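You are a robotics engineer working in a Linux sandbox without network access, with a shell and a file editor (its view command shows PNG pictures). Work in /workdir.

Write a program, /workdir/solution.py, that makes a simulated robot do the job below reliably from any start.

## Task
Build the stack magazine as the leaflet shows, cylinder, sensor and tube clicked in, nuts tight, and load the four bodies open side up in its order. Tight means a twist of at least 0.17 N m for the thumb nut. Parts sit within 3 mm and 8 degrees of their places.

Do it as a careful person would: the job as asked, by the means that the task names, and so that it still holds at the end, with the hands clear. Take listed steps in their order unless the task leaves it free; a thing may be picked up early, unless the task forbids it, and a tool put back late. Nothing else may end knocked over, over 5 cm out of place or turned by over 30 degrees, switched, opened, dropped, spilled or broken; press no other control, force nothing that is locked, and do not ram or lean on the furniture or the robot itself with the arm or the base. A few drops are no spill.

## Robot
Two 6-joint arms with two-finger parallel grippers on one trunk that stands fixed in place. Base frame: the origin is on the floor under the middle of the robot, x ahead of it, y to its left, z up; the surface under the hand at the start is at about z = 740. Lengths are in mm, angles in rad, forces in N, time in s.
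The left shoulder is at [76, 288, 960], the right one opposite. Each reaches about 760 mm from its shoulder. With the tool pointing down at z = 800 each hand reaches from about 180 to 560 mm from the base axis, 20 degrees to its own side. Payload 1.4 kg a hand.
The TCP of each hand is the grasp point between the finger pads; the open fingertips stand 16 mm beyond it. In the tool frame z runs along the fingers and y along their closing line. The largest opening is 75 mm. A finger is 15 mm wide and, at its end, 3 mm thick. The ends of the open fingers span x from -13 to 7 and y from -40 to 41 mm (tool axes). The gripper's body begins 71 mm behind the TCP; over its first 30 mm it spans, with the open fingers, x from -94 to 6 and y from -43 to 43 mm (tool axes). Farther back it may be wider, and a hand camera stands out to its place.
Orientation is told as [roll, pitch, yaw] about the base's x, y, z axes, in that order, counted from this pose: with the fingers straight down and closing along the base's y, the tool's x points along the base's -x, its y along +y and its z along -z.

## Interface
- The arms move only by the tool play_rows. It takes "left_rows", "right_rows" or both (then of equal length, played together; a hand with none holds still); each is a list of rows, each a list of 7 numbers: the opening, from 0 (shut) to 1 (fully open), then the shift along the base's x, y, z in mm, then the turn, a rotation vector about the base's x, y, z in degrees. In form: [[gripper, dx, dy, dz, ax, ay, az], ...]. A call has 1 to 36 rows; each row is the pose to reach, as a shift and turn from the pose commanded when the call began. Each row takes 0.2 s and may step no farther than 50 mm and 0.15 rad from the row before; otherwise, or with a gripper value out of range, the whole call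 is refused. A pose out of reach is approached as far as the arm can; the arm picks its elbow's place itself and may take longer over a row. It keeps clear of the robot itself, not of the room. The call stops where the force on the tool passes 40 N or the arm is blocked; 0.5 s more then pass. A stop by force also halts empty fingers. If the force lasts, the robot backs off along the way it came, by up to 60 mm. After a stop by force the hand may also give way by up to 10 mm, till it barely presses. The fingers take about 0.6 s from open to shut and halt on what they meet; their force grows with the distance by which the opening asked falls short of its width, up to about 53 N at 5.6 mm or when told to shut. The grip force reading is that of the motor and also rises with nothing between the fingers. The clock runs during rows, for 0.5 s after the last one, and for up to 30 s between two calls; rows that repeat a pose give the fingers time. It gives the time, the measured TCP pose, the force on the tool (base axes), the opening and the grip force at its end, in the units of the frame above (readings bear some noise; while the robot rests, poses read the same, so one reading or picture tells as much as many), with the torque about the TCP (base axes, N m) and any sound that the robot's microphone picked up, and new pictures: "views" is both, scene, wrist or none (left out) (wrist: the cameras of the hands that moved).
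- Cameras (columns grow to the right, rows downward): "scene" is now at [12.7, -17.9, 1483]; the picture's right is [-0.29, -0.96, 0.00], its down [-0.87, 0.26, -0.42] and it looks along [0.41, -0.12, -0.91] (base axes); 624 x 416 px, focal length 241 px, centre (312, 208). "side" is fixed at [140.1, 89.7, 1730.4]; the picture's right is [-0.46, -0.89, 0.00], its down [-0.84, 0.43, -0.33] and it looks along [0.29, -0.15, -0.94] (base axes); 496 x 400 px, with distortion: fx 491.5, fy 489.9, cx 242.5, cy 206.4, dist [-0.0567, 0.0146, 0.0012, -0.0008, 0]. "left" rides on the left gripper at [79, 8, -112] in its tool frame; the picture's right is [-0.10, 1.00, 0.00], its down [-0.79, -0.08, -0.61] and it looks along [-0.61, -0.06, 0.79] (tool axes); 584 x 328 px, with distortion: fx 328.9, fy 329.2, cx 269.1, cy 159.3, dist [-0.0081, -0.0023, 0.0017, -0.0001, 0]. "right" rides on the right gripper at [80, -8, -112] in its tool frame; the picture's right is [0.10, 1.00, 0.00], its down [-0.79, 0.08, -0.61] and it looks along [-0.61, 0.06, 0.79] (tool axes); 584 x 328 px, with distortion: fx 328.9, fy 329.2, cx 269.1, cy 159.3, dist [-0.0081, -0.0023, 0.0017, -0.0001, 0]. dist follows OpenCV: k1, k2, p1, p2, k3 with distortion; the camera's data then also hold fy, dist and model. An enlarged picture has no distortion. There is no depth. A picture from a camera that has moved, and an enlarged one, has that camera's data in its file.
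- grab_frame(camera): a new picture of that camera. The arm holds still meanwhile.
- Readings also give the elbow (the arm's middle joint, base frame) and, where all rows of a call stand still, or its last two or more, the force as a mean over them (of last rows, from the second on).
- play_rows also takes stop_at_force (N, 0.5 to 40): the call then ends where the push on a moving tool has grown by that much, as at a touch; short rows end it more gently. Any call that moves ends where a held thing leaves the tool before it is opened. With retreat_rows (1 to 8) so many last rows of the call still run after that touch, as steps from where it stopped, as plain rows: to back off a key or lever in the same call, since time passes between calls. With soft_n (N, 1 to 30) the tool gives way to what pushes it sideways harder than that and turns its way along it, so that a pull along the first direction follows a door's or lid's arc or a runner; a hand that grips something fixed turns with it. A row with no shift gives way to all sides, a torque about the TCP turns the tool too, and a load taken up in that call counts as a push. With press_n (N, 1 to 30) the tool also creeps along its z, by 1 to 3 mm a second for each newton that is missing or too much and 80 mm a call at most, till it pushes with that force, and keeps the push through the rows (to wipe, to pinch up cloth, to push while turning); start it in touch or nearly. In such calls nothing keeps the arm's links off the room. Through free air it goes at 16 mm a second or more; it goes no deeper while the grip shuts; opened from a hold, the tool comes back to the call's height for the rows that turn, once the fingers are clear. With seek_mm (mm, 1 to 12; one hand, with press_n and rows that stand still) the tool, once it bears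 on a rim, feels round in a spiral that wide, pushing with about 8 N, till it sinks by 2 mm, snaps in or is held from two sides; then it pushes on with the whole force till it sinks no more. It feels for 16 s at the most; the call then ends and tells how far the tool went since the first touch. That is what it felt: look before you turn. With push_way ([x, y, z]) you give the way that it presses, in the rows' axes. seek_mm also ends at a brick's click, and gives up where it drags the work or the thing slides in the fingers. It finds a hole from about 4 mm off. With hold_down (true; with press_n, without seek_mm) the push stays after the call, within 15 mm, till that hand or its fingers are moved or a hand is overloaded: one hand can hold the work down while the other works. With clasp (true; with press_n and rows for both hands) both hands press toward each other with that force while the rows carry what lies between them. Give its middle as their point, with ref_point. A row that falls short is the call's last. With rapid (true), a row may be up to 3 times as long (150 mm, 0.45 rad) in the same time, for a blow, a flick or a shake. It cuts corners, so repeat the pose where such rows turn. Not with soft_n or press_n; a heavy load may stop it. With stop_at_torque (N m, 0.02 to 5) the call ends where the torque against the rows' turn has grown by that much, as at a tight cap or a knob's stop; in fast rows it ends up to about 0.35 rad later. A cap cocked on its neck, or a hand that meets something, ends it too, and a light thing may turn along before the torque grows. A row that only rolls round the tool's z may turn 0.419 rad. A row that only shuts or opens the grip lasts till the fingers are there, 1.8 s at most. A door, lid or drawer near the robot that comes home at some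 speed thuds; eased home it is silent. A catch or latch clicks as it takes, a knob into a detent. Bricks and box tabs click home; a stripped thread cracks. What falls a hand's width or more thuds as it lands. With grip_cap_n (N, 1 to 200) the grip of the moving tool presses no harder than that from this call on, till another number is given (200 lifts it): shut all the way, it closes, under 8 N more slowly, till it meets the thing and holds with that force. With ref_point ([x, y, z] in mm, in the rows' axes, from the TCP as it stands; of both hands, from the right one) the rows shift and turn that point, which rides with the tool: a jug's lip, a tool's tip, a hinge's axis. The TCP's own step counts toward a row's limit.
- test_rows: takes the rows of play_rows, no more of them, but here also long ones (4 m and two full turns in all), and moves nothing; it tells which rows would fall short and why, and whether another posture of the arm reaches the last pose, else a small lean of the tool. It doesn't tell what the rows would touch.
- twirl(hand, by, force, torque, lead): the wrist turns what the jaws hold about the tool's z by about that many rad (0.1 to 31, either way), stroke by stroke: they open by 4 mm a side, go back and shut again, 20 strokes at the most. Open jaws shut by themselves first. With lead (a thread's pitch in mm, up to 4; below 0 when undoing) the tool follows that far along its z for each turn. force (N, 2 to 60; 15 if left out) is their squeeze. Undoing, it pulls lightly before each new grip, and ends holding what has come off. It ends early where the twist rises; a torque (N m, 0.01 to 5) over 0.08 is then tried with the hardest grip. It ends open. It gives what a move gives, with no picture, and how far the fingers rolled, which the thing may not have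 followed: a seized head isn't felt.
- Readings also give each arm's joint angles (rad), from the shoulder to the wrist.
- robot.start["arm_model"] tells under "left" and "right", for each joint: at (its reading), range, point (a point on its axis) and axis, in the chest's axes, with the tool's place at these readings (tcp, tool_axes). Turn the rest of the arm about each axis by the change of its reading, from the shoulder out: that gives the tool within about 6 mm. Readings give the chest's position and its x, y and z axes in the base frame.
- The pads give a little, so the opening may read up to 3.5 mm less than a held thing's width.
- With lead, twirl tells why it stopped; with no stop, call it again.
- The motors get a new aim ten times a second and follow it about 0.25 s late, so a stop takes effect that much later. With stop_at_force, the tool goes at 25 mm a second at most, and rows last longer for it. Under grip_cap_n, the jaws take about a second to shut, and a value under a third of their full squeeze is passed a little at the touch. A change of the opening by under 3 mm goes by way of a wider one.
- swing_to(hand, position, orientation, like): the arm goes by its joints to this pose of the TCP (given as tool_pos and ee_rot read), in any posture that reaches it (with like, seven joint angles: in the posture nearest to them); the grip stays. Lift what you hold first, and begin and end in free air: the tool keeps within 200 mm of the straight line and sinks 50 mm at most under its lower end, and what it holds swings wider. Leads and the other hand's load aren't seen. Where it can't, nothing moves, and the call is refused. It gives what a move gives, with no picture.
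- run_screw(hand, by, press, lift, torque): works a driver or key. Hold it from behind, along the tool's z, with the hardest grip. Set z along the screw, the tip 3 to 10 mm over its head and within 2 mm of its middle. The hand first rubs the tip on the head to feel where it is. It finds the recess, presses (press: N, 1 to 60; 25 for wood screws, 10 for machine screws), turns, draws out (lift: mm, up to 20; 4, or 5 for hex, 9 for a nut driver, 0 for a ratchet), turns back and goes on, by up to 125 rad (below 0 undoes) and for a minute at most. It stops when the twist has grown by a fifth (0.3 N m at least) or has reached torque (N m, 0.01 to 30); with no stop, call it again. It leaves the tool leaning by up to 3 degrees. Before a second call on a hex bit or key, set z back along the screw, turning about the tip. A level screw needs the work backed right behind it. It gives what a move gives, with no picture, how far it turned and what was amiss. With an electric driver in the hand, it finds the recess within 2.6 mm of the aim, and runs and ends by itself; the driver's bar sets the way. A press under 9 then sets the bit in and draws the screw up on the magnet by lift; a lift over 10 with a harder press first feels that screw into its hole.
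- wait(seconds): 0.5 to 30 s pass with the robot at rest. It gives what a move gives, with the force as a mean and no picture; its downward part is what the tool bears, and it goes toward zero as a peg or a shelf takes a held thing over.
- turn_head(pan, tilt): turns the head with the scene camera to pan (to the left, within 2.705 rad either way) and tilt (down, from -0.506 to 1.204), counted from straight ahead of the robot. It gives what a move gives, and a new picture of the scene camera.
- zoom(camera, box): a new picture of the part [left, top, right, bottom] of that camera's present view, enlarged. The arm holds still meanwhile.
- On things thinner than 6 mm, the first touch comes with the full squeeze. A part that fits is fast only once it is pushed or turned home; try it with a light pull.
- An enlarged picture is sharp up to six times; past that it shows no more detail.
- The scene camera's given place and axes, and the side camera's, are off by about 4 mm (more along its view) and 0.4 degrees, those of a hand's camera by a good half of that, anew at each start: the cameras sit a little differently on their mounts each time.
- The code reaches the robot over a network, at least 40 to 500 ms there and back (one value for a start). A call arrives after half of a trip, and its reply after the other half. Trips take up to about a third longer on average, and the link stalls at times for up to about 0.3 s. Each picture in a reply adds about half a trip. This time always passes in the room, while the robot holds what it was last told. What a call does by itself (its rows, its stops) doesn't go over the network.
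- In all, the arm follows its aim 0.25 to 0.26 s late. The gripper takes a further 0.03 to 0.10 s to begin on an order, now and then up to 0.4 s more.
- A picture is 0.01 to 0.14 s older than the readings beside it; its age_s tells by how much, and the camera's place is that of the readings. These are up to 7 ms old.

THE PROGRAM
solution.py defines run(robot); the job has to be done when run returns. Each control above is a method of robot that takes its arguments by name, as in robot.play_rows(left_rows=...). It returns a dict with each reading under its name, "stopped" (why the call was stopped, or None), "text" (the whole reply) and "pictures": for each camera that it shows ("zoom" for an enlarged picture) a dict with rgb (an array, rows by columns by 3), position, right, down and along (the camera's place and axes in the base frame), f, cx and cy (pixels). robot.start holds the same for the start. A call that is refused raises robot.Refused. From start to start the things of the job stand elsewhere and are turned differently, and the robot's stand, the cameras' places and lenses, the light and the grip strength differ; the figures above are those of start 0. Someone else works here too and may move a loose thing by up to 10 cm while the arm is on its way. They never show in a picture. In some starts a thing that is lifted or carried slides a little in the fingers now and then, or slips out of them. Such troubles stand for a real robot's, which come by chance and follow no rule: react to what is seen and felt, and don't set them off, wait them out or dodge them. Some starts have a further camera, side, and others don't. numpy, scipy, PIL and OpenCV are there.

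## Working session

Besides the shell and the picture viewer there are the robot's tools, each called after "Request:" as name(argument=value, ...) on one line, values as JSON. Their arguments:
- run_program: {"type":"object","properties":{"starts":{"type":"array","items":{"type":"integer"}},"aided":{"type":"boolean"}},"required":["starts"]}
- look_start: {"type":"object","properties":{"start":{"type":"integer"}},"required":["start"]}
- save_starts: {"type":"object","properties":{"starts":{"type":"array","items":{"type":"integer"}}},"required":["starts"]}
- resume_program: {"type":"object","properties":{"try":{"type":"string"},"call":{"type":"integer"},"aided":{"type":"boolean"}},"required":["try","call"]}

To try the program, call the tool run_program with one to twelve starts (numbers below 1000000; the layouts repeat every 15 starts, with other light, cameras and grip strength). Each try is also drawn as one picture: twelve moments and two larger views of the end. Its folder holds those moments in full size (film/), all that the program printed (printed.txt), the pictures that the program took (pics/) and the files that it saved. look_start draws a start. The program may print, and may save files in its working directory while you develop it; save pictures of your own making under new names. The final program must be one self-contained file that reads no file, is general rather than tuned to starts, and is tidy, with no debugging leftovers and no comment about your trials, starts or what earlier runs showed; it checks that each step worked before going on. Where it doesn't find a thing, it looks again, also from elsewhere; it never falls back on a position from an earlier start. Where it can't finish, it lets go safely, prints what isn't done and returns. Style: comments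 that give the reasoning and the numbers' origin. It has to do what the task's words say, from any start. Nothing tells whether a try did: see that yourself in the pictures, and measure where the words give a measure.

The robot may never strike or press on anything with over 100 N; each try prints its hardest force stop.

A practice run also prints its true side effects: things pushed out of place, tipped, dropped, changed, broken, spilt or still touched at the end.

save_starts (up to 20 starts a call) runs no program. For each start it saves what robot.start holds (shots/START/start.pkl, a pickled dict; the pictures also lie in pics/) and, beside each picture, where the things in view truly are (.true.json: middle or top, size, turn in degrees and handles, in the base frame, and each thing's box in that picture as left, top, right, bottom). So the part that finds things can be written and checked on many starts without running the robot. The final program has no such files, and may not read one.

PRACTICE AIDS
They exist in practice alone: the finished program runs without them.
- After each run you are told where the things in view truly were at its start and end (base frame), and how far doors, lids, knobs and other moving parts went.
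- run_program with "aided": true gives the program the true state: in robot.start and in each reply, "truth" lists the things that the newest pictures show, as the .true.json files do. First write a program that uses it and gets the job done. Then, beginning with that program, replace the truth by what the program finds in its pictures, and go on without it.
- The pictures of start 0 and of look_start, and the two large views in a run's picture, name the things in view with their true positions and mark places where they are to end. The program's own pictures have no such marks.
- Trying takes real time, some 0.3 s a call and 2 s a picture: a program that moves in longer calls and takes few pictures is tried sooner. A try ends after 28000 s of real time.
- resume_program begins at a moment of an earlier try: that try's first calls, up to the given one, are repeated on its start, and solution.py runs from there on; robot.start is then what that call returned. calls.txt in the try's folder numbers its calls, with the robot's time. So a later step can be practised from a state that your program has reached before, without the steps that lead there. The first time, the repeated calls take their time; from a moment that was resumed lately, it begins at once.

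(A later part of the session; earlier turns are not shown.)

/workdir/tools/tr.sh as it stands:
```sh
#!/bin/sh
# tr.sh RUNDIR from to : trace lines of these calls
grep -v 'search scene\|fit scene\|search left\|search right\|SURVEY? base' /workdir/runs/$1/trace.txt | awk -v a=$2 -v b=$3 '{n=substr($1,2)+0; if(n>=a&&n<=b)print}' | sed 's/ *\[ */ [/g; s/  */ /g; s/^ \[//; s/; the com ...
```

```bash
cd /workdir; tools/tr.sh 032_start57 490 634 | grep -v 'held tube d1 sup 0.[789]' | head -64
```

```text
491 1200s] took tube in 5 w 46.2 gf 57.9
493 1204s] held tube d1 sup 1.00 [-0.2 -0. -0.1] [0.1 -0.2 -0. ] w 46.2
495 1213s] lined in 2 [-0.6 0.5 1.5] [0.1 0.1 0.3]
497 1218s] at [-0.6 0.4 10.1] [-0. -0.1 0.4] F [-0.2, -0.6, 7.2]
498 1221s] at [-0.6 0.4 10.1] [0.2 0.2 0.4] F [-1.3, -0.7, 0.7]
500 1223s] held tube d1 sup 1.00 [0. -0. -0.4] [0.1 0.3 -0. ] w 46.2
501 1228s] lined in 1 [0.4 -0.4 1.4] [0.2 -0.2 -0.2]
503 1234s] at [-0.5 0.3 10.2] [-0. -0.2 0.1] F [0.8, 0.2, 8.1]
504 1237s] at [-0.3 0.2 10. ] [0.2 -0. 0.2] F [-0.3, -0.2, -0.2]
509 1253s] lined in 3 [0.2 -0.2 1. ] [0. 0. -0.2]
511 1258s] at [0. 0.5 10.3] [0. -0.2 -0.3] F [-1.8, -1.6, 6.3]
512 1262s] at [0.1 1.7 10.3] [0.2 0. -0.3] F [1.3, 0.5, -0.6]
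514 1264s] held tube d1 sup 1.00 [0.1 0. -0.6] [-0. 0.4 0. ] w 46.2
516 1272s] lined in 2 [-0.2 0. -0.7] [-0.1 -0. -0.2]
518 1278s] at [-0.2 -0. 10.4] [0. -0.2 -0.3] F [0.2, 0.6, 7.1]
519 1281s] at [-0.1 0.2 10.3] [0.1 -0. -0.3] F [-1.1, -1.0, 1.3]
521 1283s] held tube d1 sup 1.00 [0.1 -0. -0.7] [0. 0.3 -0. ] w 46.2
524 1296s] lined in 3 [-0.4 -0.1 -1. ] [-0.1 -0.1 0.1]
526 1301s] at [-1.2 0.2 10.5] [0. -0.2 0.1] F [0.1, 1.7, 5.9]
527 1304s] at [-1.1 0.6 10.7] [0.1 -0.1 0.1] F [-1.8, -1.6, -0.1]
529 1306s] held tube d1 sup 1.00 [0.1 -0. -0.8] [0.1 0.4 -0. ] w 46.2
530 1311s] lined in 1 [0.1 0.2 2.1] [-0.3 0.2 -0.4]
532 1317s] at [0.7 -0.9 10.7] [0.2 -0.1 0. ] F [-1.1, -1.7, 6.3]
533 1320s] at [0.8 -0.6 11.5] [0.2 0.1 0.1] F [0.5, 1.7, 0.0]
540 1344s] lined in 5 [0.4 -0. -0.6] [0.2 -0. 0.1]
542 1350s] at [0. 2.1 9.3] [0.4 -0.2 -0. ] F [0.3, 0.5, 10.0]
543 1353s] at [-0. 2.3 9.5] [0.4 -0. 0. ] F [-3.0, -2.5, -0.2]
548 1368s] lined in 3 [-0.8 0.3 -0. ] [0. -0.1 0. ]
550 1373s] at [-0.6 -1.7 10.7] [0.1 -0.3 0. ] F [1.3, 0.1, 7.8]
551 1376s] at [-0.4 -1.1 11.2] [0.2 -0.1 0.1] F [-2.7, -2.1, -0.1]
552 1378s] !!!!! TROUBLE the tube doesn't go in < run run work fill insert
553 1380s] set aside tube
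570 1408s] fit left tube sup 0.18 innov [-1.8 3.8 0. ] [-0. 0. -0.2]
570 1408s] fit left tube sup 0.54 innov [0. 1.2 8.5] [-0.5 -0. -0. ]
570 1408s] inspect tube [366.5 52. 764. ] yaw 128.5 tilt 90.0 TRUE [342.0, 89.0] z [732.0, 837.0] yaw -117.0 tilt 51
570 1408s] SURVEY? tube [366.5 52. 764. ] yaw 128.5 tilt 90.0 TRUE [342.0, 89.0] z [732.0, 837.0] yaw -117.0 tilt 51
570 1408s] -- stop tube:l lean 45/45 w48 cost 7.0 from [367. 52.] to [390. 300.] 80
571 1414s] fit left tube sup 0.21 innov [0.1 1.8 0.3] [-0.1 -0.1 0.1]
571 1414s] fit left tube sup 0.16 innov [0. -11.1 -0.1] [4.1 0. -0. ]
571 1414s] !!!!! TROUBLE the tube isn't where it was expected < fill relocate new take sight
585 1436s] fit left tube sup 0.21 innov [0.9 0.2 0. ] [0. -0. 0.1]
585 1436s] fit left tube sup 0.52 innov [-0. -2.4 -2. ] [-3.2 0. 0. ]
585 1436s] inspect tube [359.3 57.2 764. ] yaw 127.2 tilt 90.0 TRUE [335.0, 95.0] z [731.0, 828.0] yaw -126.0 tilt 64
585 1436s] SURVEY? tube [359.3 57.2 764. ] yaw 127.2 tilt 90.0 TRUE [335.0, 95.0] z [731.0, 828.0] yaw -126.0 tilt 64
585 1436s] -- stop tube:l lean 50/40 w48 cost 8.0 from [359. 57.] to [390. 300.] 80
586 1442s] fit left tube sup 0.17 innov [-0.5 -0.5 -0.3] [-0. 0. -0.]
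586 1442s] fit left tube sup 0.07 innov [-0.2 -15.3 0.2] [-6. 0. -0.]
586 1442s] !!!!! TROUBLE the tube isn't where it was expected < fill relocate new take sight
600 1463s] fit left tube sup 0.25 innov [0.6 0.2 -0.1] [0. -0. 0.1]
600 1463s] fit left tube sup 0.45 innov [-0. -2.8 -2.1] [-1.6 0. 0. ]
600 1463s] inspect tube [359.2 57.9 764. ] yaw 125.6 tilt 90.0 TRUE [335.0, 95.0] z [731.0, 828.0] yaw -126.0 tilt 64
600 1463s] SURVEY? tube [359.2 57.9 764. ] yaw 125.6 tilt 90.0 TRUE [335.0, 95.0] z [731.0, 828.0] yaw -126.0 tilt 64
600 1463s] -- stop tube:l lean 45/45 w48 cost 8.5 from [359. 58.] to [365. 270.] 80
601 1470s] fit left tube sup 0.20 innov [0.2 1.6 0.2] [-0.1 -0.1 0.1]
601 1470s] fit left tube sup 0.27 innov [0.1 1.3 0.3] [-1.6 -0. 0. ]
601 1470s] !!!!! TROUBLE the tube isn't where it was expected < fill relocate new take sight
615 1490s] fit left tube sup 0.21 innov [2.7 -0.9 -0. ] [0. -0. 0.1]
615 1490s] fit left tube sup 0.54 innov [-0. 1.1 -0.8] [0.5 0. 0. ]
615 1490s] inspect tube [359.5 58.2 764. ] yaw 127.5 tilt 90.0 TRUE [335.0, 95.0] z [731.0, 828.0] yaw -126.0 tilt 64
615 1490s] SURVEY? tube [359.5 58.2 764. ] yaw 127.5 tilt 90.0 TRUE [335.0, 95.0] z [731.0, 828.0] yaw -126.0 tilt 64
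615 1490s] -- stop tube:l lean 50/40 w48 cost 9.3 from [359. 58.] to [365. 270.] 80
616 1496s] fit left tube sup 0.17 innov [-0.1 -0.2 -0.1] [0. 0. -0.]
616 1496s] fit left tube sup 0.22 innov [-0.1 11.4 0.8] [9.3 -0. 0. ]
616 1496s] !!!!! TROUBLE the tube isn't where it was expected < fill relocate new take sight
```

```bash
cd /workdir && ls -la . src tools dev old && wc -l src/*
```

```text
# NOTES (persistent)
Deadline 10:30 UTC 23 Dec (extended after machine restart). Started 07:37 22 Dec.
tools/simplan.py out.png starts... = offline planner check (tools/front.json = table edges). Table front: take FIRST edge going from table toward robot (stand edge is stronger).
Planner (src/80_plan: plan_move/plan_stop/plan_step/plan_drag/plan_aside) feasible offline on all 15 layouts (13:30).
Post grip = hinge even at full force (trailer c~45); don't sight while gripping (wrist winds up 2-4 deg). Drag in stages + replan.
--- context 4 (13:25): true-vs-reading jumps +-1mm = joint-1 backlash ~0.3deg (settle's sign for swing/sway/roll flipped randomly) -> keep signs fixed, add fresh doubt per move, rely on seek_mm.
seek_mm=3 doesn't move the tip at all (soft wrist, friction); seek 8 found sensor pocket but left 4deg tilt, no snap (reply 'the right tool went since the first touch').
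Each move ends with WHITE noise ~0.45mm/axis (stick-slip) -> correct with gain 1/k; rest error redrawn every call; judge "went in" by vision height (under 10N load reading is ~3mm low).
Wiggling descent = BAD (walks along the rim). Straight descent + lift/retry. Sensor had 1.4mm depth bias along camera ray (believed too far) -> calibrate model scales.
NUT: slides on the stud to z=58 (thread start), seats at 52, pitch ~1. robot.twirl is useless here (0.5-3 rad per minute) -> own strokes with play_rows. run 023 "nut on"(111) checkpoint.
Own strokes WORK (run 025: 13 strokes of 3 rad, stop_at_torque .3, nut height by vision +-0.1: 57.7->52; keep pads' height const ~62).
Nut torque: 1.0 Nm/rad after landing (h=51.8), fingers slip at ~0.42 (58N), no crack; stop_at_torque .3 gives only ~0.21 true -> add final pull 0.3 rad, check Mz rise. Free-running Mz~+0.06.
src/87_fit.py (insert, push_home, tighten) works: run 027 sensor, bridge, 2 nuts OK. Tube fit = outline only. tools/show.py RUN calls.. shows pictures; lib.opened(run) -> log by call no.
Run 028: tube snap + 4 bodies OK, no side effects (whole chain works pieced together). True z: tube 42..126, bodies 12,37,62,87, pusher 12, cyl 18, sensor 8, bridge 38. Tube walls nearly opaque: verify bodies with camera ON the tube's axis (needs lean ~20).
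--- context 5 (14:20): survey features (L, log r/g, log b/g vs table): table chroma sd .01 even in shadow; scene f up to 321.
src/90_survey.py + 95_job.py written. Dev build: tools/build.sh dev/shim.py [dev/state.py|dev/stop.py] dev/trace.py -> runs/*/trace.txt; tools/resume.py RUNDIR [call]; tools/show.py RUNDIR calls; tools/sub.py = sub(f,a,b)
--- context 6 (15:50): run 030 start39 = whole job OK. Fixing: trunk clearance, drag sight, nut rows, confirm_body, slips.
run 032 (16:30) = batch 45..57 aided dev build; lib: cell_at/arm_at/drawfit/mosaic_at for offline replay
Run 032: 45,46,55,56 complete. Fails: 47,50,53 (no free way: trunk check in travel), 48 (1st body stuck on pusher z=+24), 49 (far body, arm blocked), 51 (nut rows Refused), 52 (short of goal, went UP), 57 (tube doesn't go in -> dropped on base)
.:
total 168
drwxr-xr-x 11 agent agent   4096 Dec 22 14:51 .
drwxr-xr-x 22 root  root    4096 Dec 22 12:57 ..
drwxr-xr-x  2 agent agent   4096 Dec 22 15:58 __pycache__
drwxr-xr-x  2 agent agent   4096 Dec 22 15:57 dev
drwxr-xr-x  2 agent agent   4096 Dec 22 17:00 old
drwxr-xr-x  2 agent agent   4096 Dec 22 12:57 pics
drwxr-xr-x 54 agent agent   4096 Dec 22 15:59 runs
drwxr-xr-x 17 agent agent   4096 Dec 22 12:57 shots
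-rw-r--r--  1 agent agent 118000 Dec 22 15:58 solution.py
drwxr-xr-x  2 agent agent   4096 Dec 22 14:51 src
drwxr-xr-x  3 agent agent   4096 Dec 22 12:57 start0
drwxr-xr-x  2 agent agent   4096 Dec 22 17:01 tools

dev:
total 64
drwxr-xr-x  2 agent agent  4096 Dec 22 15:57 .
drwxr-xr-x 11 agent agent  4096 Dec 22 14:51 ..
-rw-r--r--  1 agent agent   903 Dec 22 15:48 e_trunk.py
-rw-r--r--  1 agent agent  3442 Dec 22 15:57 shim.py
-rw-r--r--  1 agent agent 33253 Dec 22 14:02 state.py
-rw-r--r--  1 agent agent    20 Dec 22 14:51 stop.py
-rw-r--r--  1 agent agent  4817 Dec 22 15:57 trace.py

old:
total 272
drwxr-xr-x  2 agent agent   4096 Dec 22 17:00 .
drwxr-xr-x 11 agent agent   4096 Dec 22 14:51 ..
-rw-r--r--  1 agent agent   1140 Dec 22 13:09 common.py
-rw-r--r--  1 agent agent   2091 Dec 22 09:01 e1.py
-rw-r--r--  1 agent agent   1586 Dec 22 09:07 e2.py
-rw-r--r--  1 agent agent   3348 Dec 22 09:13 e3.py
-rw-r--r--  1 agent agent   1625 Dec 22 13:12 e4.py
-rw-r--r--  1 agent agent    370 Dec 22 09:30 e5.py
-rw-r--r--  1 agent agent    580 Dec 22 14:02 e6.py
-rw-r--r--  1 agent agent   1886 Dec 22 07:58 exp_base.py
-rw-r--r--  1 agent agent   2213 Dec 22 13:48 ins.py
-rw-r--r--  1 agent agent 112557 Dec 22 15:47 sol_030.py
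-rw-r--r--  1 agent agent 118000 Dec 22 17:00 sol_032.py

src:
total 148
drwxr-xr-x  2 agent agent  4096 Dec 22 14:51 .
drwxr-xr-x 11 agent agent  4096 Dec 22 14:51 ..
-rw-r--r--  1 agent agent  3177 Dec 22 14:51 10_geometry.py
-rw-r--r--  1 agent agent  8409 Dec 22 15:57 20_shapes.py
-rw-r--r--  1 agent agent  7424 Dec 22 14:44 30_parts.py
-rw-r--r--  1 agent agent 12307 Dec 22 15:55 40_vision.py
-rw-r--r--  1 agent agent  5549 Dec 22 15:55 50_arm.py
-rw-r--r--  1 agent agent  5093 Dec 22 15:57 60_world.py
-rw-r--r--  1 agent agent 17558 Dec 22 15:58 70_robot.py
-rw-r--r--  1 agent agent  1692 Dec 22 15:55 75_cell.py
-rw-r--r--  1 agent agent 13066 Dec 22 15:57 80_plan.py
-rw-r--r--  1 agent agent  5872 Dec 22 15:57 85_hands.py
-rw-r--r--  1 agent agent  7246 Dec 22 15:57 87_fit.py
-rw-r--r--  1 agent agent 16388 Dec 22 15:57 90_survey.py
-rw-r--r--  1 agent agent  5960 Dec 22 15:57 95_job.py

tools:
total 60
drwxr-xr-x  2 agent agent 4096 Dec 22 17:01 .
drwxr-xr-x 11 agent agent 4096 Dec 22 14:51 ..
-rwxr-xr-x  1 agent agent  135 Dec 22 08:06 build.sh
-rw-r--r--  1 agent agent  308 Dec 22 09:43 front.json
-rw-r--r--  1 agent agent 1382 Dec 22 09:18 lay.py
-rw-r--r--  1 agent agent 3704 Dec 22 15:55 lib.py
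-rw-r--r--  1 agent agent  594 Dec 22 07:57 mont.py
-rw-r--r--  1 agent agent 7912 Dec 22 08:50 params.py
-rw-r--r--  1 agent agent  329 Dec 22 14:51 resume.py
-rw-r--r--  1 agent agent  527 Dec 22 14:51 show.py
-rw-r--r--  1 agent agent 3398 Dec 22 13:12 simplan.py
-rw-r--r--  1 agent agent  182 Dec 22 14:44 sub.py
-rw-r--r--  1 agent agent 1170 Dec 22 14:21 sv.py
-rwxr-xr-x  1 agent agent  322 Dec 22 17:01 tr.sh
   120 src/10_geometry.py
   172 src/20_shapes.py
   175 src/30_parts.py
   221 src/40_vision.py
   101 src/50_arm.py
   123 src/60_world.py
   328 src/70_robot.py
    35 src/75_cell.py
   238 src/80_plan.py
   140 src/85_hands.py
   155 src/87_fit.py
   291 src/90_survey.py
   147 src/95_job.py
  2246 total
```

```bash
cd /workdir && cat src/10_geometry.py src/20_shapes.py src/30_parts.py
```

```text
import contextlib
import functools
import itertools

import cv2
import numpy as np
from scipy import ndimage
from scipy.spatial.transform import Rotation

# ---------------------------------------------------------------------------
# Geometry. Lengths are in mm, angles in rad; a pose is a 4 x 4 matrix.
# ---------------------------------------------------------------------------

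DEG = np.pi / 180
EX, EY, EZ = np.eye(3)
DOWN = np.diag([-1.0, 1.0, -1.0])  # the tool's axes at roll = pitch = yaw = 0


def unit(v):
    return v / np.maximum(np.linalg.norm(v, axis=-1, keepdims=True), 1e-9)


def norm(v):
    return float(np.linalg.norm(v))


def wrap(angle, period=2 * np.pi):
    return (angle + period / 2) % period - period / 2


def rot(vector):
    return cv2.Rodrigues(np.array(vector, float))[0]


def rotvec(matrix):
    return Rotation.from_matrix(matrix[:3, :3]).as_rotvec()


def pose(position=(0, 0, 0), axes=None):
    out = np.eye(4)
    out[:3, 3] = position
    if axes is not None:
        out[:3, :3] = axes
    return out


def flat_pose(x, y, z, yaw):
    c, s = np.cos(yaw), np.sin(yaw)
    return np.array([[c, -s, 0, x], [s, c, 0, y], [0, 0, 1, z], [0, 0, 0, 1.0]])


def inv(p):
    return pose(-p[:3, :3].T @ p[:3, 3], p[:3, :3].T)


def apply(p, points):
    """The points as one pose, or each of many poses, places them."""
    p = np.asarray(p)
    shift = p[:3, 3] if p.ndim == 2 else p[..., None, :3, 3]
    return np.asarray(points, float) @ np.swapaxes(p[..., :3, :3], -1, -2) + shift


def shifted(p, shift):
    return pose(p[:3, 3] + shift, p[:3, :3])


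def yaw_of(p):
    return float(np.arctan2(p[1, 0] - p[0, 1], p[0, 0] + p[1, 1]))


def tilt_of(p):
    return float(np.arccos(np.clip(p[2, 2], -1, 1)))


def step_pose(step):
    """The pose of a small step: a shift and a rotation vector."""
    return pose(step[:3], rot(step[3:]))


def pose_step(p):
    return np.r_[p[:3, 3], rotvec(p)]


def gap(a, b):
    """The shift and the turn between two poses."""
    step = pose_step(inv(a) @ b)
    return norm(step[:3]), norm(step[3:])


def skew(v):
    return np.array([[0, -v[2], v[1]], [v[2], 0, -v[0]], [-v[1], v[0], 0.0]])


def adjoint(p):
    """Turns a small step in the frame p into the same step in p's parent frame."""
    out = np.zeros((6, 6))
    out[:3, :3] = out[3:, 3:] = p[:3, :3]
    out[:3, 3:] = skew(p[:3, 3]) @ p[:3, :3]
    return out


def between(a, b, share):
    turn = rot(share * rotvec(b[:3, :3] @ a[:3, :3].T))
    return pose(a[:3, 3] + share * (b[:3, 3] - a[:3, 3]), turn @ a[:3, :3])


def outline_of(points):
    """The convex outline of points, seen from above."""
    return cv2.convexHull(np.float32(points[:, :2]))[:, 0]


def beside(outline, points):
    """How far the nearest of the points lies outside a convex outline; below zero it is inside."""
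    outward = unit(np.roll(outline, -1, 0) - outline)[:, ::-1] * [1, -1]
    return (points[:, :2] @ outward.T - (outward * outline).sum(1)).max(1).min()


def spread(shift, turn):
    """The covariance of a small step with these deviations along and about its axes."""
    return np.diag(np.r_[np.ones(3) * shift, np.ones(3) * turn] ** 2)


# ---------------------------------------------------------------------------
# Shapes: convex solids with bores, their edges, and what a ray meets.
# ---------------------------------------------------------------------------

# Each material's colour as a share of the table's brightness, read off pictures. Bare metal
# mirrors its surroundings, so its edges are sought with either sign of contrast.
COLOURS = {
    "table": (1.0, 1.0, 1.0), "metal": (0.85, 0.92, 1.05), "black": (0.15, 0.15, 0.18),
    "finger": (0.27, 0.27, 0.27), "label": (1.2, 1.2, 1.25), "hole": (0.3, 0.3, 0.3),
    "white": (1.0, 1.0, 1.1), "yellow": (1.05, 0.85, 0.15), "brass": (0.8, 0.68, 0.35),
    "blue": (0.1, 0.35, 0.9), "red": (0.6, 0.12, 0.12),
    "purple": (0.4, 0.18, 0.6), "teal": (0.1, 0.5, 0.5), "clear": (0.5, 0.65, 0.8),
}
MATERIALS = list(COLOURS)
PALETTE = np.array(list(COLOURS.values()))
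TABLE, METAL, BLACK, FINGER, LABEL, HOLE = range(6)


class Solid:
    """The space inside some planes and, if a radius is given, inside a round wall."""

    def __init__(self, normals, offsets, material, corners, centre=None, axis=None, radius=None):
        self.normals, self.offsets = np.array(normals, float), np.array(offsets, float)
        self.material, self.corners = MATERIALS.index(material), corners
        self.centre, self.axis, self.radius = centre, axis, radius
        self.bores = []

    def span(self, eye, rays):
        """Where rays enter and leave the solid, and the surface normals there."""
        slope = rays @ self.normals.T
        slope[np.abs(slope) < 1e-9] = 1e-9
        t = (self.offsets - self.normals @ eye) / slope
        enter, leave = np.where(slope < 0, t, -1e9), np.where(slope > 0, t, 1e9)
        n_in, n_out = self.normals[enter.argmax(1)], self.normals[leave.argmin(1)]
        enter, leave = enter.max(1), leave.min(1)
        if self.radius:
            o = eye - self.centre
            o = o - self.axis * (o @ self.axis)
            d = rays - np.outer(rays @ self.axis, self.axis)
            a, b = (d * d).sum(1) + 1e-12, d @ o
            square = b * b - a * (o @ o - self.radius ** 2)
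            root = np.sqrt(np.maximum(square, 0))
            t0, t1 = (-b - root) / a, np.where(square > 0, (-b + root) / a, -1e9)
            n_in = np.where((t0 > enter)[:, None], (o + d * t0[:, None]) / self.radius, n_in)
            n_out = np.where((t1 < leave)[:, None], (o + d * t1[:, None]) / self.radius, n_out)
            enter, leave = np.maximum(enter, t0), np.minimum(leave, t1)
        return enter, leave, n_in, n_out

    def hit(self, eye, rays):
        enter, leave, normal, _ = self.span(eye, rays)
        material = np.full(len(rays), self.material)
        for bore in self.bores:
            b0, b1, _, wall = bore.span(eye, rays)
            inside = (b0 <= enter + 1e-6) & (enter < b1)
            enter = np.where(inside, b1, enter)
            normal = np.where(inside[:, None], -wall, normal)
            material[inside] = bore.material
        return np.where((enter < leave) & (enter > 0), enter, np.inf), normal, material


def spokes(axis, count):
    """Unit vectors, evenly spread round one of the three axes."""
    angle = np.arange(count)[:, None] * 2 * np.pi / count
    first = np.roll(axis, 1)
    return np.cos(angle) * first + np.sin(angle) * np.cross(axis, first)


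def round_solid(start, axis, length, radius, material):
    start = np.array(start, float)
    rim = start + radius * spokes(axis, 16)
    return Solid([-axis, axis], [-axis @ start, axis @ start + length], material,
                 np.r_[rim, rim + length * axis], start, axis, radius)


class Shape:
    """A rigid thing: solids that hide what lies behind them, and the edges that they show."""

    def __init__(self, spacing, clear=False):
        self.spacing = spacing  # mm between two probes along an edge
        self.clear = clear  # only its outline shows well, and what is behind it shows through faintly
        self.solids, self.barrels = [], []
        self.points, self.tangents = np.zeros((0, 3)), np.zeros((0, 3))

    def corners(self):
        return np.concatenate([solid.corners for solid in self.solids])

    def middle(self):
        return (self.corners.min(0) + self.corners.max(0)) / 2

    def extent(self):
        return np.linalg.norm(self.corners - self.middle, axis=1).max() + 1

    def count(self, length):
        return max(1, int(round(length / self.spacing)))

    def line(self, a, b):
        a, b = np.array(a, float), np.array(b, float)
        n = self.count(norm(b - a))
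        self.points = np.r_[self.points, a + np.outer((np.arange(n) + 0.5) / n, b - a)]
        self.tangents = np.r_[self.tangents, np.tile(unit(b - a), (n, 1))]

    def circle(self, centre, axis, radius):
        out = spokes(axis, max(12, self.count(2 * np.pi * radius)))
        self.points = np.r_[self.points, centre + radius * out]
        self.tangents = np.r_[self.tangents, np.cross(axis, out)]

    def loft(self, lower, upper, material):
        """The convex solid between two outlines with matching corners."""
        middle = (lower.mean(0) + upper.mean(0)) / 2
        faces = [lower[:3], upper[:3], *zip(lower, upper, np.roll(lower, -1, 0))]
        normals = [unit(np.cross(b - a, c - a)) for a, b, c in faces]
        normals = [n * np.sign(n @ (face[0] - middle)) for n, face in zip(normals, faces)]
        offsets = [n @ face[0] for n, face in zip(normals, faces)]
        self.solids.append(Solid(normals, offsets, material, np.r_[lower, upper]))
        for k in range(len(lower)):
            self.line(lower[k - 1], lower[k])
            self.line(upper[k - 1], upper[k])
            self.line(lower[k], upper[k])

    def prism(self, outline, low, high, material, axis=2):
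        """A convex outline, in the two other axes, drawn out along one axis."""
        outline = np.array(outline, float)
        self.loft(np.insert(outline, axis, low, 1), np.insert(outline, axis, high, 1), material)

    def box(self, x, y, z, material):
        self.prism([(x[0], y[0]), (x[1], y[0]), (x[1], y[1]), (x[0], y[1])], *z, material)

    def rod(self, start, length, radius, material, axis=EZ):
        solid = round_solid(start, axis, length, radius, material)
        self.solids.append(solid)
        self.barrels.append((solid.centre, axis, length, radius, self.count(length)))
        self.circle(solid.centre, axis, radius)
        self.circle(solid.centre + length * axis, axis, radius)

    def bore(self, start, length, radius, material):
        """An upright hole in the solid that was added last."""
        hole = round_solid(np.subtract(start, 0.01 * EZ), EZ, length + 0.02, radius, material)
        self.solids[-1].bores.append(hole)
        self.circle(np.array(start, float), EZ, radius)
        self.circle(start + length * EZ, EZ, radius)

    def edges(self, eye):
        """Points and tangents of all edges, with the outlines of round walls as seen from eye."""
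        points, tangents = [self.points], [self.tangents]
        for start, axis, length, radius, n in self.barrels:
            out = eye - start - axis * ((eye - start) @ axis)
            cos = min(radius / max(norm(out), 1e-6), 1.0)
            for side in (-1, 1):
                rim = unit(out) * cos + side * np.sqrt(1 - cos ** 2) * np.cross(axis, unit(out))
                points.append(start + radius * rim + np.outer((np.arange(n) + 0.5) / n, length * axis))
                tangents.append(np.tile(axis, (n, 1)))
        return np.concatenate(points), np.concatenate(tangents)


def cast(items, rays):
    """What rays from the camera meet first; items are (shape, pose in the camera's frame)."""
    depth, normal = np.full(len(rays), np.inf), np.zeros((len(rays), 3))
    material = np.full(len(rays), TABLE)
    for shape, place in items:
        eye, local = inv(place)[:3, 3], rays @ place[:3, :3]
        near = np.flatnonzero(np.linalg.norm(np.cross(local, shape.middle - eye), axis=1) < shape.extent)
        for solid in shape.solids if len(near) else ():
            t, n, m = solid.hit(eye, local[near])
            nearer = t < depth[near]
            depth[near[nearer]], material[near[nearer]] = t[nearer], m[nearer]
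            normal[near[nearer]] = n[nearer] @ place[:3, :3].T
    return depth, normal, material


# ---------------------------------------------------------------------------
# The parts, measured by fitting these shapes to close pictures from many sides. Each has its
# origin under its middle. Rounded edges make boxes look 0.3 to 0.4 mm smaller all round.
# ---------------------------------------------------------------------------

STUDS = ((-45.0, 58.0), (-45.0, -58.0))
STUD_TOP = 63.0


def add_pocket(shape, x, y, floor, top):
    """Four 4 mm walls with a lead-in chamfer round the given inner span."""
    for axis, span, ends in ((0, x, y), (1, (y[0] - 4, y[1] + 4), x)):
        for end, way in zip(ends, (-1, 1)):
            shape.prism([(end, floor), (end + 4 * way, floor), (end + 4 * way, top),
                         (end + 1.2 * way, top), (end, top - 1.75)], *span, "black", axis)


def base_shape():
    """+x points to the cylinder's end, +y to the sensor's side."""
    s = Shape(3.0)
    s.box((-121.4, 121.4), (-69.3, 69.3), (1.0, 8.2), "metal")
    s.box((-120, 117.3), (-29, 29), (8.2, 12.7), "metal")
    for way in (-1, 1):
        y = sorted((21.3 * way, 28.7 * way))
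        s.box((-73.7, 35.0), y, (12.7, 37.4), "black")
        s.box((-119.85, -73.7), y, (12.7, 19.35), "black")
    for x, y in STUDS:
        s.rod((x, y, 8.2), 29.6, 7.9, "metal")
        s.rod((x, y, 37.8), 24.2, 2.97, "metal")
    s.box((-120, -113.3), (-20.7, 20.7), (12.7, 23.6), "black")
    s.box((31.6, 35.2), (-21.3, 21.3), (12.7, 23.6), "black")
    s.box((36, 116.7), (-15.45, 15.45), (12.7, 18.45), "metal")
    add_pocket(s, (39.5, 112.3), (-11.4, 11.4), 18.45, 24.75)
    add_pocket(s, (-110.6, -85.6), (37.5, 54.45), 8.2, 15.65)
    s.box((25, 95.1), (-55.1, -41), (8.2, 8.25), "label")
    return s


def pusher_shape():
    s = Shape(1.5)
    s.box((-26.7, 5.9), (-19.75, 19.75), (0.3, 21.6), "white")
    s.box((5.9, 26.8), (-19.8, 19.8), (0.3, 12.8), "white")
    s.bore((18, 0, 4), 8.8, 4.72, "hole")
    return s


def cylinder_shape():
    """The rod points along -x; the pin under its brass end enters the pusher's hole."""
    s = Shape(1.5)
    for x in ((-24.1, -10.7), (33.7, 47.1)):
        s.box(x, (-10.75, 10.75), (0.4, 21.5), "metal")
    for x in (-17.5, 40.5):
        s.rod((x, 0, 21.5), 8.9, 4.5, "metal")
        s.rod((x, 0, 30.4), 1.4, 4.55, "blue")
        s.bore((x, 0, 30.4), 1.4, 3.35, "hole")
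    s.rod((-10.7, 0, 11), 44.4, 9.0, "metal", EX)
    s.rod((-37.7, 0, 11), 13.6, 3.0, "metal", EX)
    s.box((-47.3, -37.7), (-4.7, 4.7), (8.4, 14.8), "brass")
    s.rod((-42.5, 0, 2.2), 6.2, 3.35, "metal")
    return s


def sensor_shape():
    """The red window is on the -y face."""
    s = Shape(1.2)
    s.box((-11.7, 11.7), (-7.7, 7.7), (0.4, 33.6), "yellow")
    s.rod((0, 0, 33.6), 8.0, 3.8, "metal")
    s.box((-6.9, 6.9), (-8.3, -7.7), (16, 30), "red")
    return s


def bridge_shape():
    s = Shape(2.5)
    x, y, cut = 27.85, 69.9, 6.4
    s.prism([(x, y - cut), (x - cut, y), (cut - x, y), (-x, y - cut),
             (-x, cut - y), (cut - x, -y), (x - cut, -y), (x, cut - y)], 0.2, 13.9, "black")
    s.bore((0, 0, 5), 8.9, 24.5, "black")
    s.bore((0, 0, 0.2), 4.9, 21.4, "black")
    for way in (-1, 1):
        s.bore((0, 58 * way, 0.2), 13.7, 3.6, "black")
    return s


def nut_shape():
    s = Shape(1.0)
    s.rod((0, 0, 0.2), 11.7, 10.85, "brass")
    s.bore((0, 0, 0.2), 11.7, 3.35, "hole")
    return s


def tube_shape():
    s = Shape(2.0, clear=True)
    s.rod((0, 0, 0), 84, 24, "clear")
    s.bore((0, 0, 0), 84, 21.8, "clear")
    return s


def body_shape(colour):
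    s = Shape(1.5)
    s.rod((0, 0, 0.2), 24.7, 20, colour)
    s.bore((0, 0, 4), 20.9, 17.3, "hole")
    s.rod((0, 0, 4), 20.7, 12.4, colour)
    s.bore((0, 0, 4), 20.7, 10.85, "hole")
    return s


class Kind:
    """A kind of part: its shape, how many turns about its upright leave it the same, and its holds.

    A hold is the point to put the pads on, the line along which they close, the width there and
    a cost. Holds that cost 1 or more serve only to move the part about on the table.
    """

    def __init__(self, shape, symmetry, *holds, tumbles=(EY, 2 * EY)):
        self.shape, self.holds = shape, holds
        self.spins = np.array([flat_pose(0, 0, 0, 2 * np.pi * k / symmetry) for k in range(symmetry)])
        self.height = shape.corners[:, 2].max()
        self.radius = np.linalg.norm(shape.corners[:, :2], axis=1).max()
        # The attitudes in which it can lie, upright first, with its middle over the origin.
        self.rests = [pose()]
        for turn in tumbles:
            axes = rot(np.multiply(turn, np.pi / 2))
            corners = shape.corners @ axes.T
            self.rests.append(pose(-np.r_[corners.mean(0)[:2], corners[:, 2].min()], axes))


ROUND = 18  # round parts are planned for in steps of 20 degrees
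BODY_COLOURS = ("purple", "yellow", "teal")
KINDS = {
    # The posts under the studs are the base's only handles that a hand can lean away from.
    "base": Kind(base_shape(), 1, *(((*stud, 24), axis, 16, 0) for stud in STUDS for axis in spokes(EZ, 24)[:12]),
                 tumbles=()),
    # In the channel there is room for the fingers only on the pusher's high block.
    "pusher": Kind(pusher_shape(), 1, ((-10.4, 0, 20.5), EX, 33, 0), ((0, 0, 8), EX, 54, 1.2),
                   ((-5, 0, 9), EY, 40, 1), tumbles=(EX, -EX, -EY, 2 * EX)),
    "cylinder": Kind(cylinder_shape(), 1, ((40.4, 0, 14.5), EY, 22, 0), ((-17.4, 0, 14.5), EY, 22, 0.3),
                     ((11.5, 0, 9), EY, 18, 1), ((-17.5, 0, 28), EX, 9, 4), ((40.5, 0, 28), EX, 9, 4),
                     tumbles=(EX, -EX)),
    "sensor": Kind(sensor_shape(), 1, ((0, 0, 21), EX, 24, 0), ((0, 0, 21), EY, 16, 0.2),
                   tumbles=(EX, -EX, EY, -EY)),
    "bridge": Kind(bridge_shape(), 2, ((0, 0, 8), EX, 56, 0), tumbles=(2 * EX,)),
    "nut": Kind(nut_shape(), ROUND, ((0, 0, 8), EY, 22, 0), tumbles=(EY,)),
    "tube": Kind(tube_shape(), ROUND, ((0, 0, 40), EY, 48, 0), tumbles=(EY,)),
    # The fingers don't fit into the tube, so they leave a body's lower half free.
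    **{colour + " body": Kind(body_shape(colour), ROUND, ((0, 0, 20), EY, 40, 0), ((0, 0, 10), EY, 40, 1))
       for colour in BODY_COLOURS},
}


class Seat:
    """Where a part belongs in the base's frame.

    It meets its guides depth mm higher up, and goes in if it lies within play mm there. The hand
    may lean by so many degrees while it brings it.
    """

    def __init__(self, name, position, depth, play, lean):
        self.name, self.pose, self.depth, self.play, self.lean = name, pose(position), depth, play, lean * DEG
        self.holds = [hold for hold in KINDS[name].holds if hold[3] < 1]
        self.clicks = name in ("cylinder", "sensor", "tube")
        self.part = None  # the thing that has been brought here
        self.done = False


def seats_for(colours):
    """The leaflet's steps 2 to 11, with bodies of these colours.

    A nut's seat is where its thread begins, a body's is where the hand lets it fall.
    """
    return [Seat("pusher", (2.5, 0, 12.5), 25, 0.8, 35), Seat("cylinder", (64.4, 0, 18.45), 6.3, 0.6, 25),
            Seat("sensor", (-98.1, 46, 8.2), 7.5, 0.6, 25), Seat("bridge", (-45, 0, 38), 25, 0.5, 30),
            *(Seat("nut", (*stud, 58), 5, 0.5, 0) for stud in STUDS), Seat("tube", (-45, 0, 42.3), 9.6, 0.6, 25),
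            *(Seat(colour + " body", (-45, 0, 116.3), 10, 0.8, 35) for colour in colours)]
```

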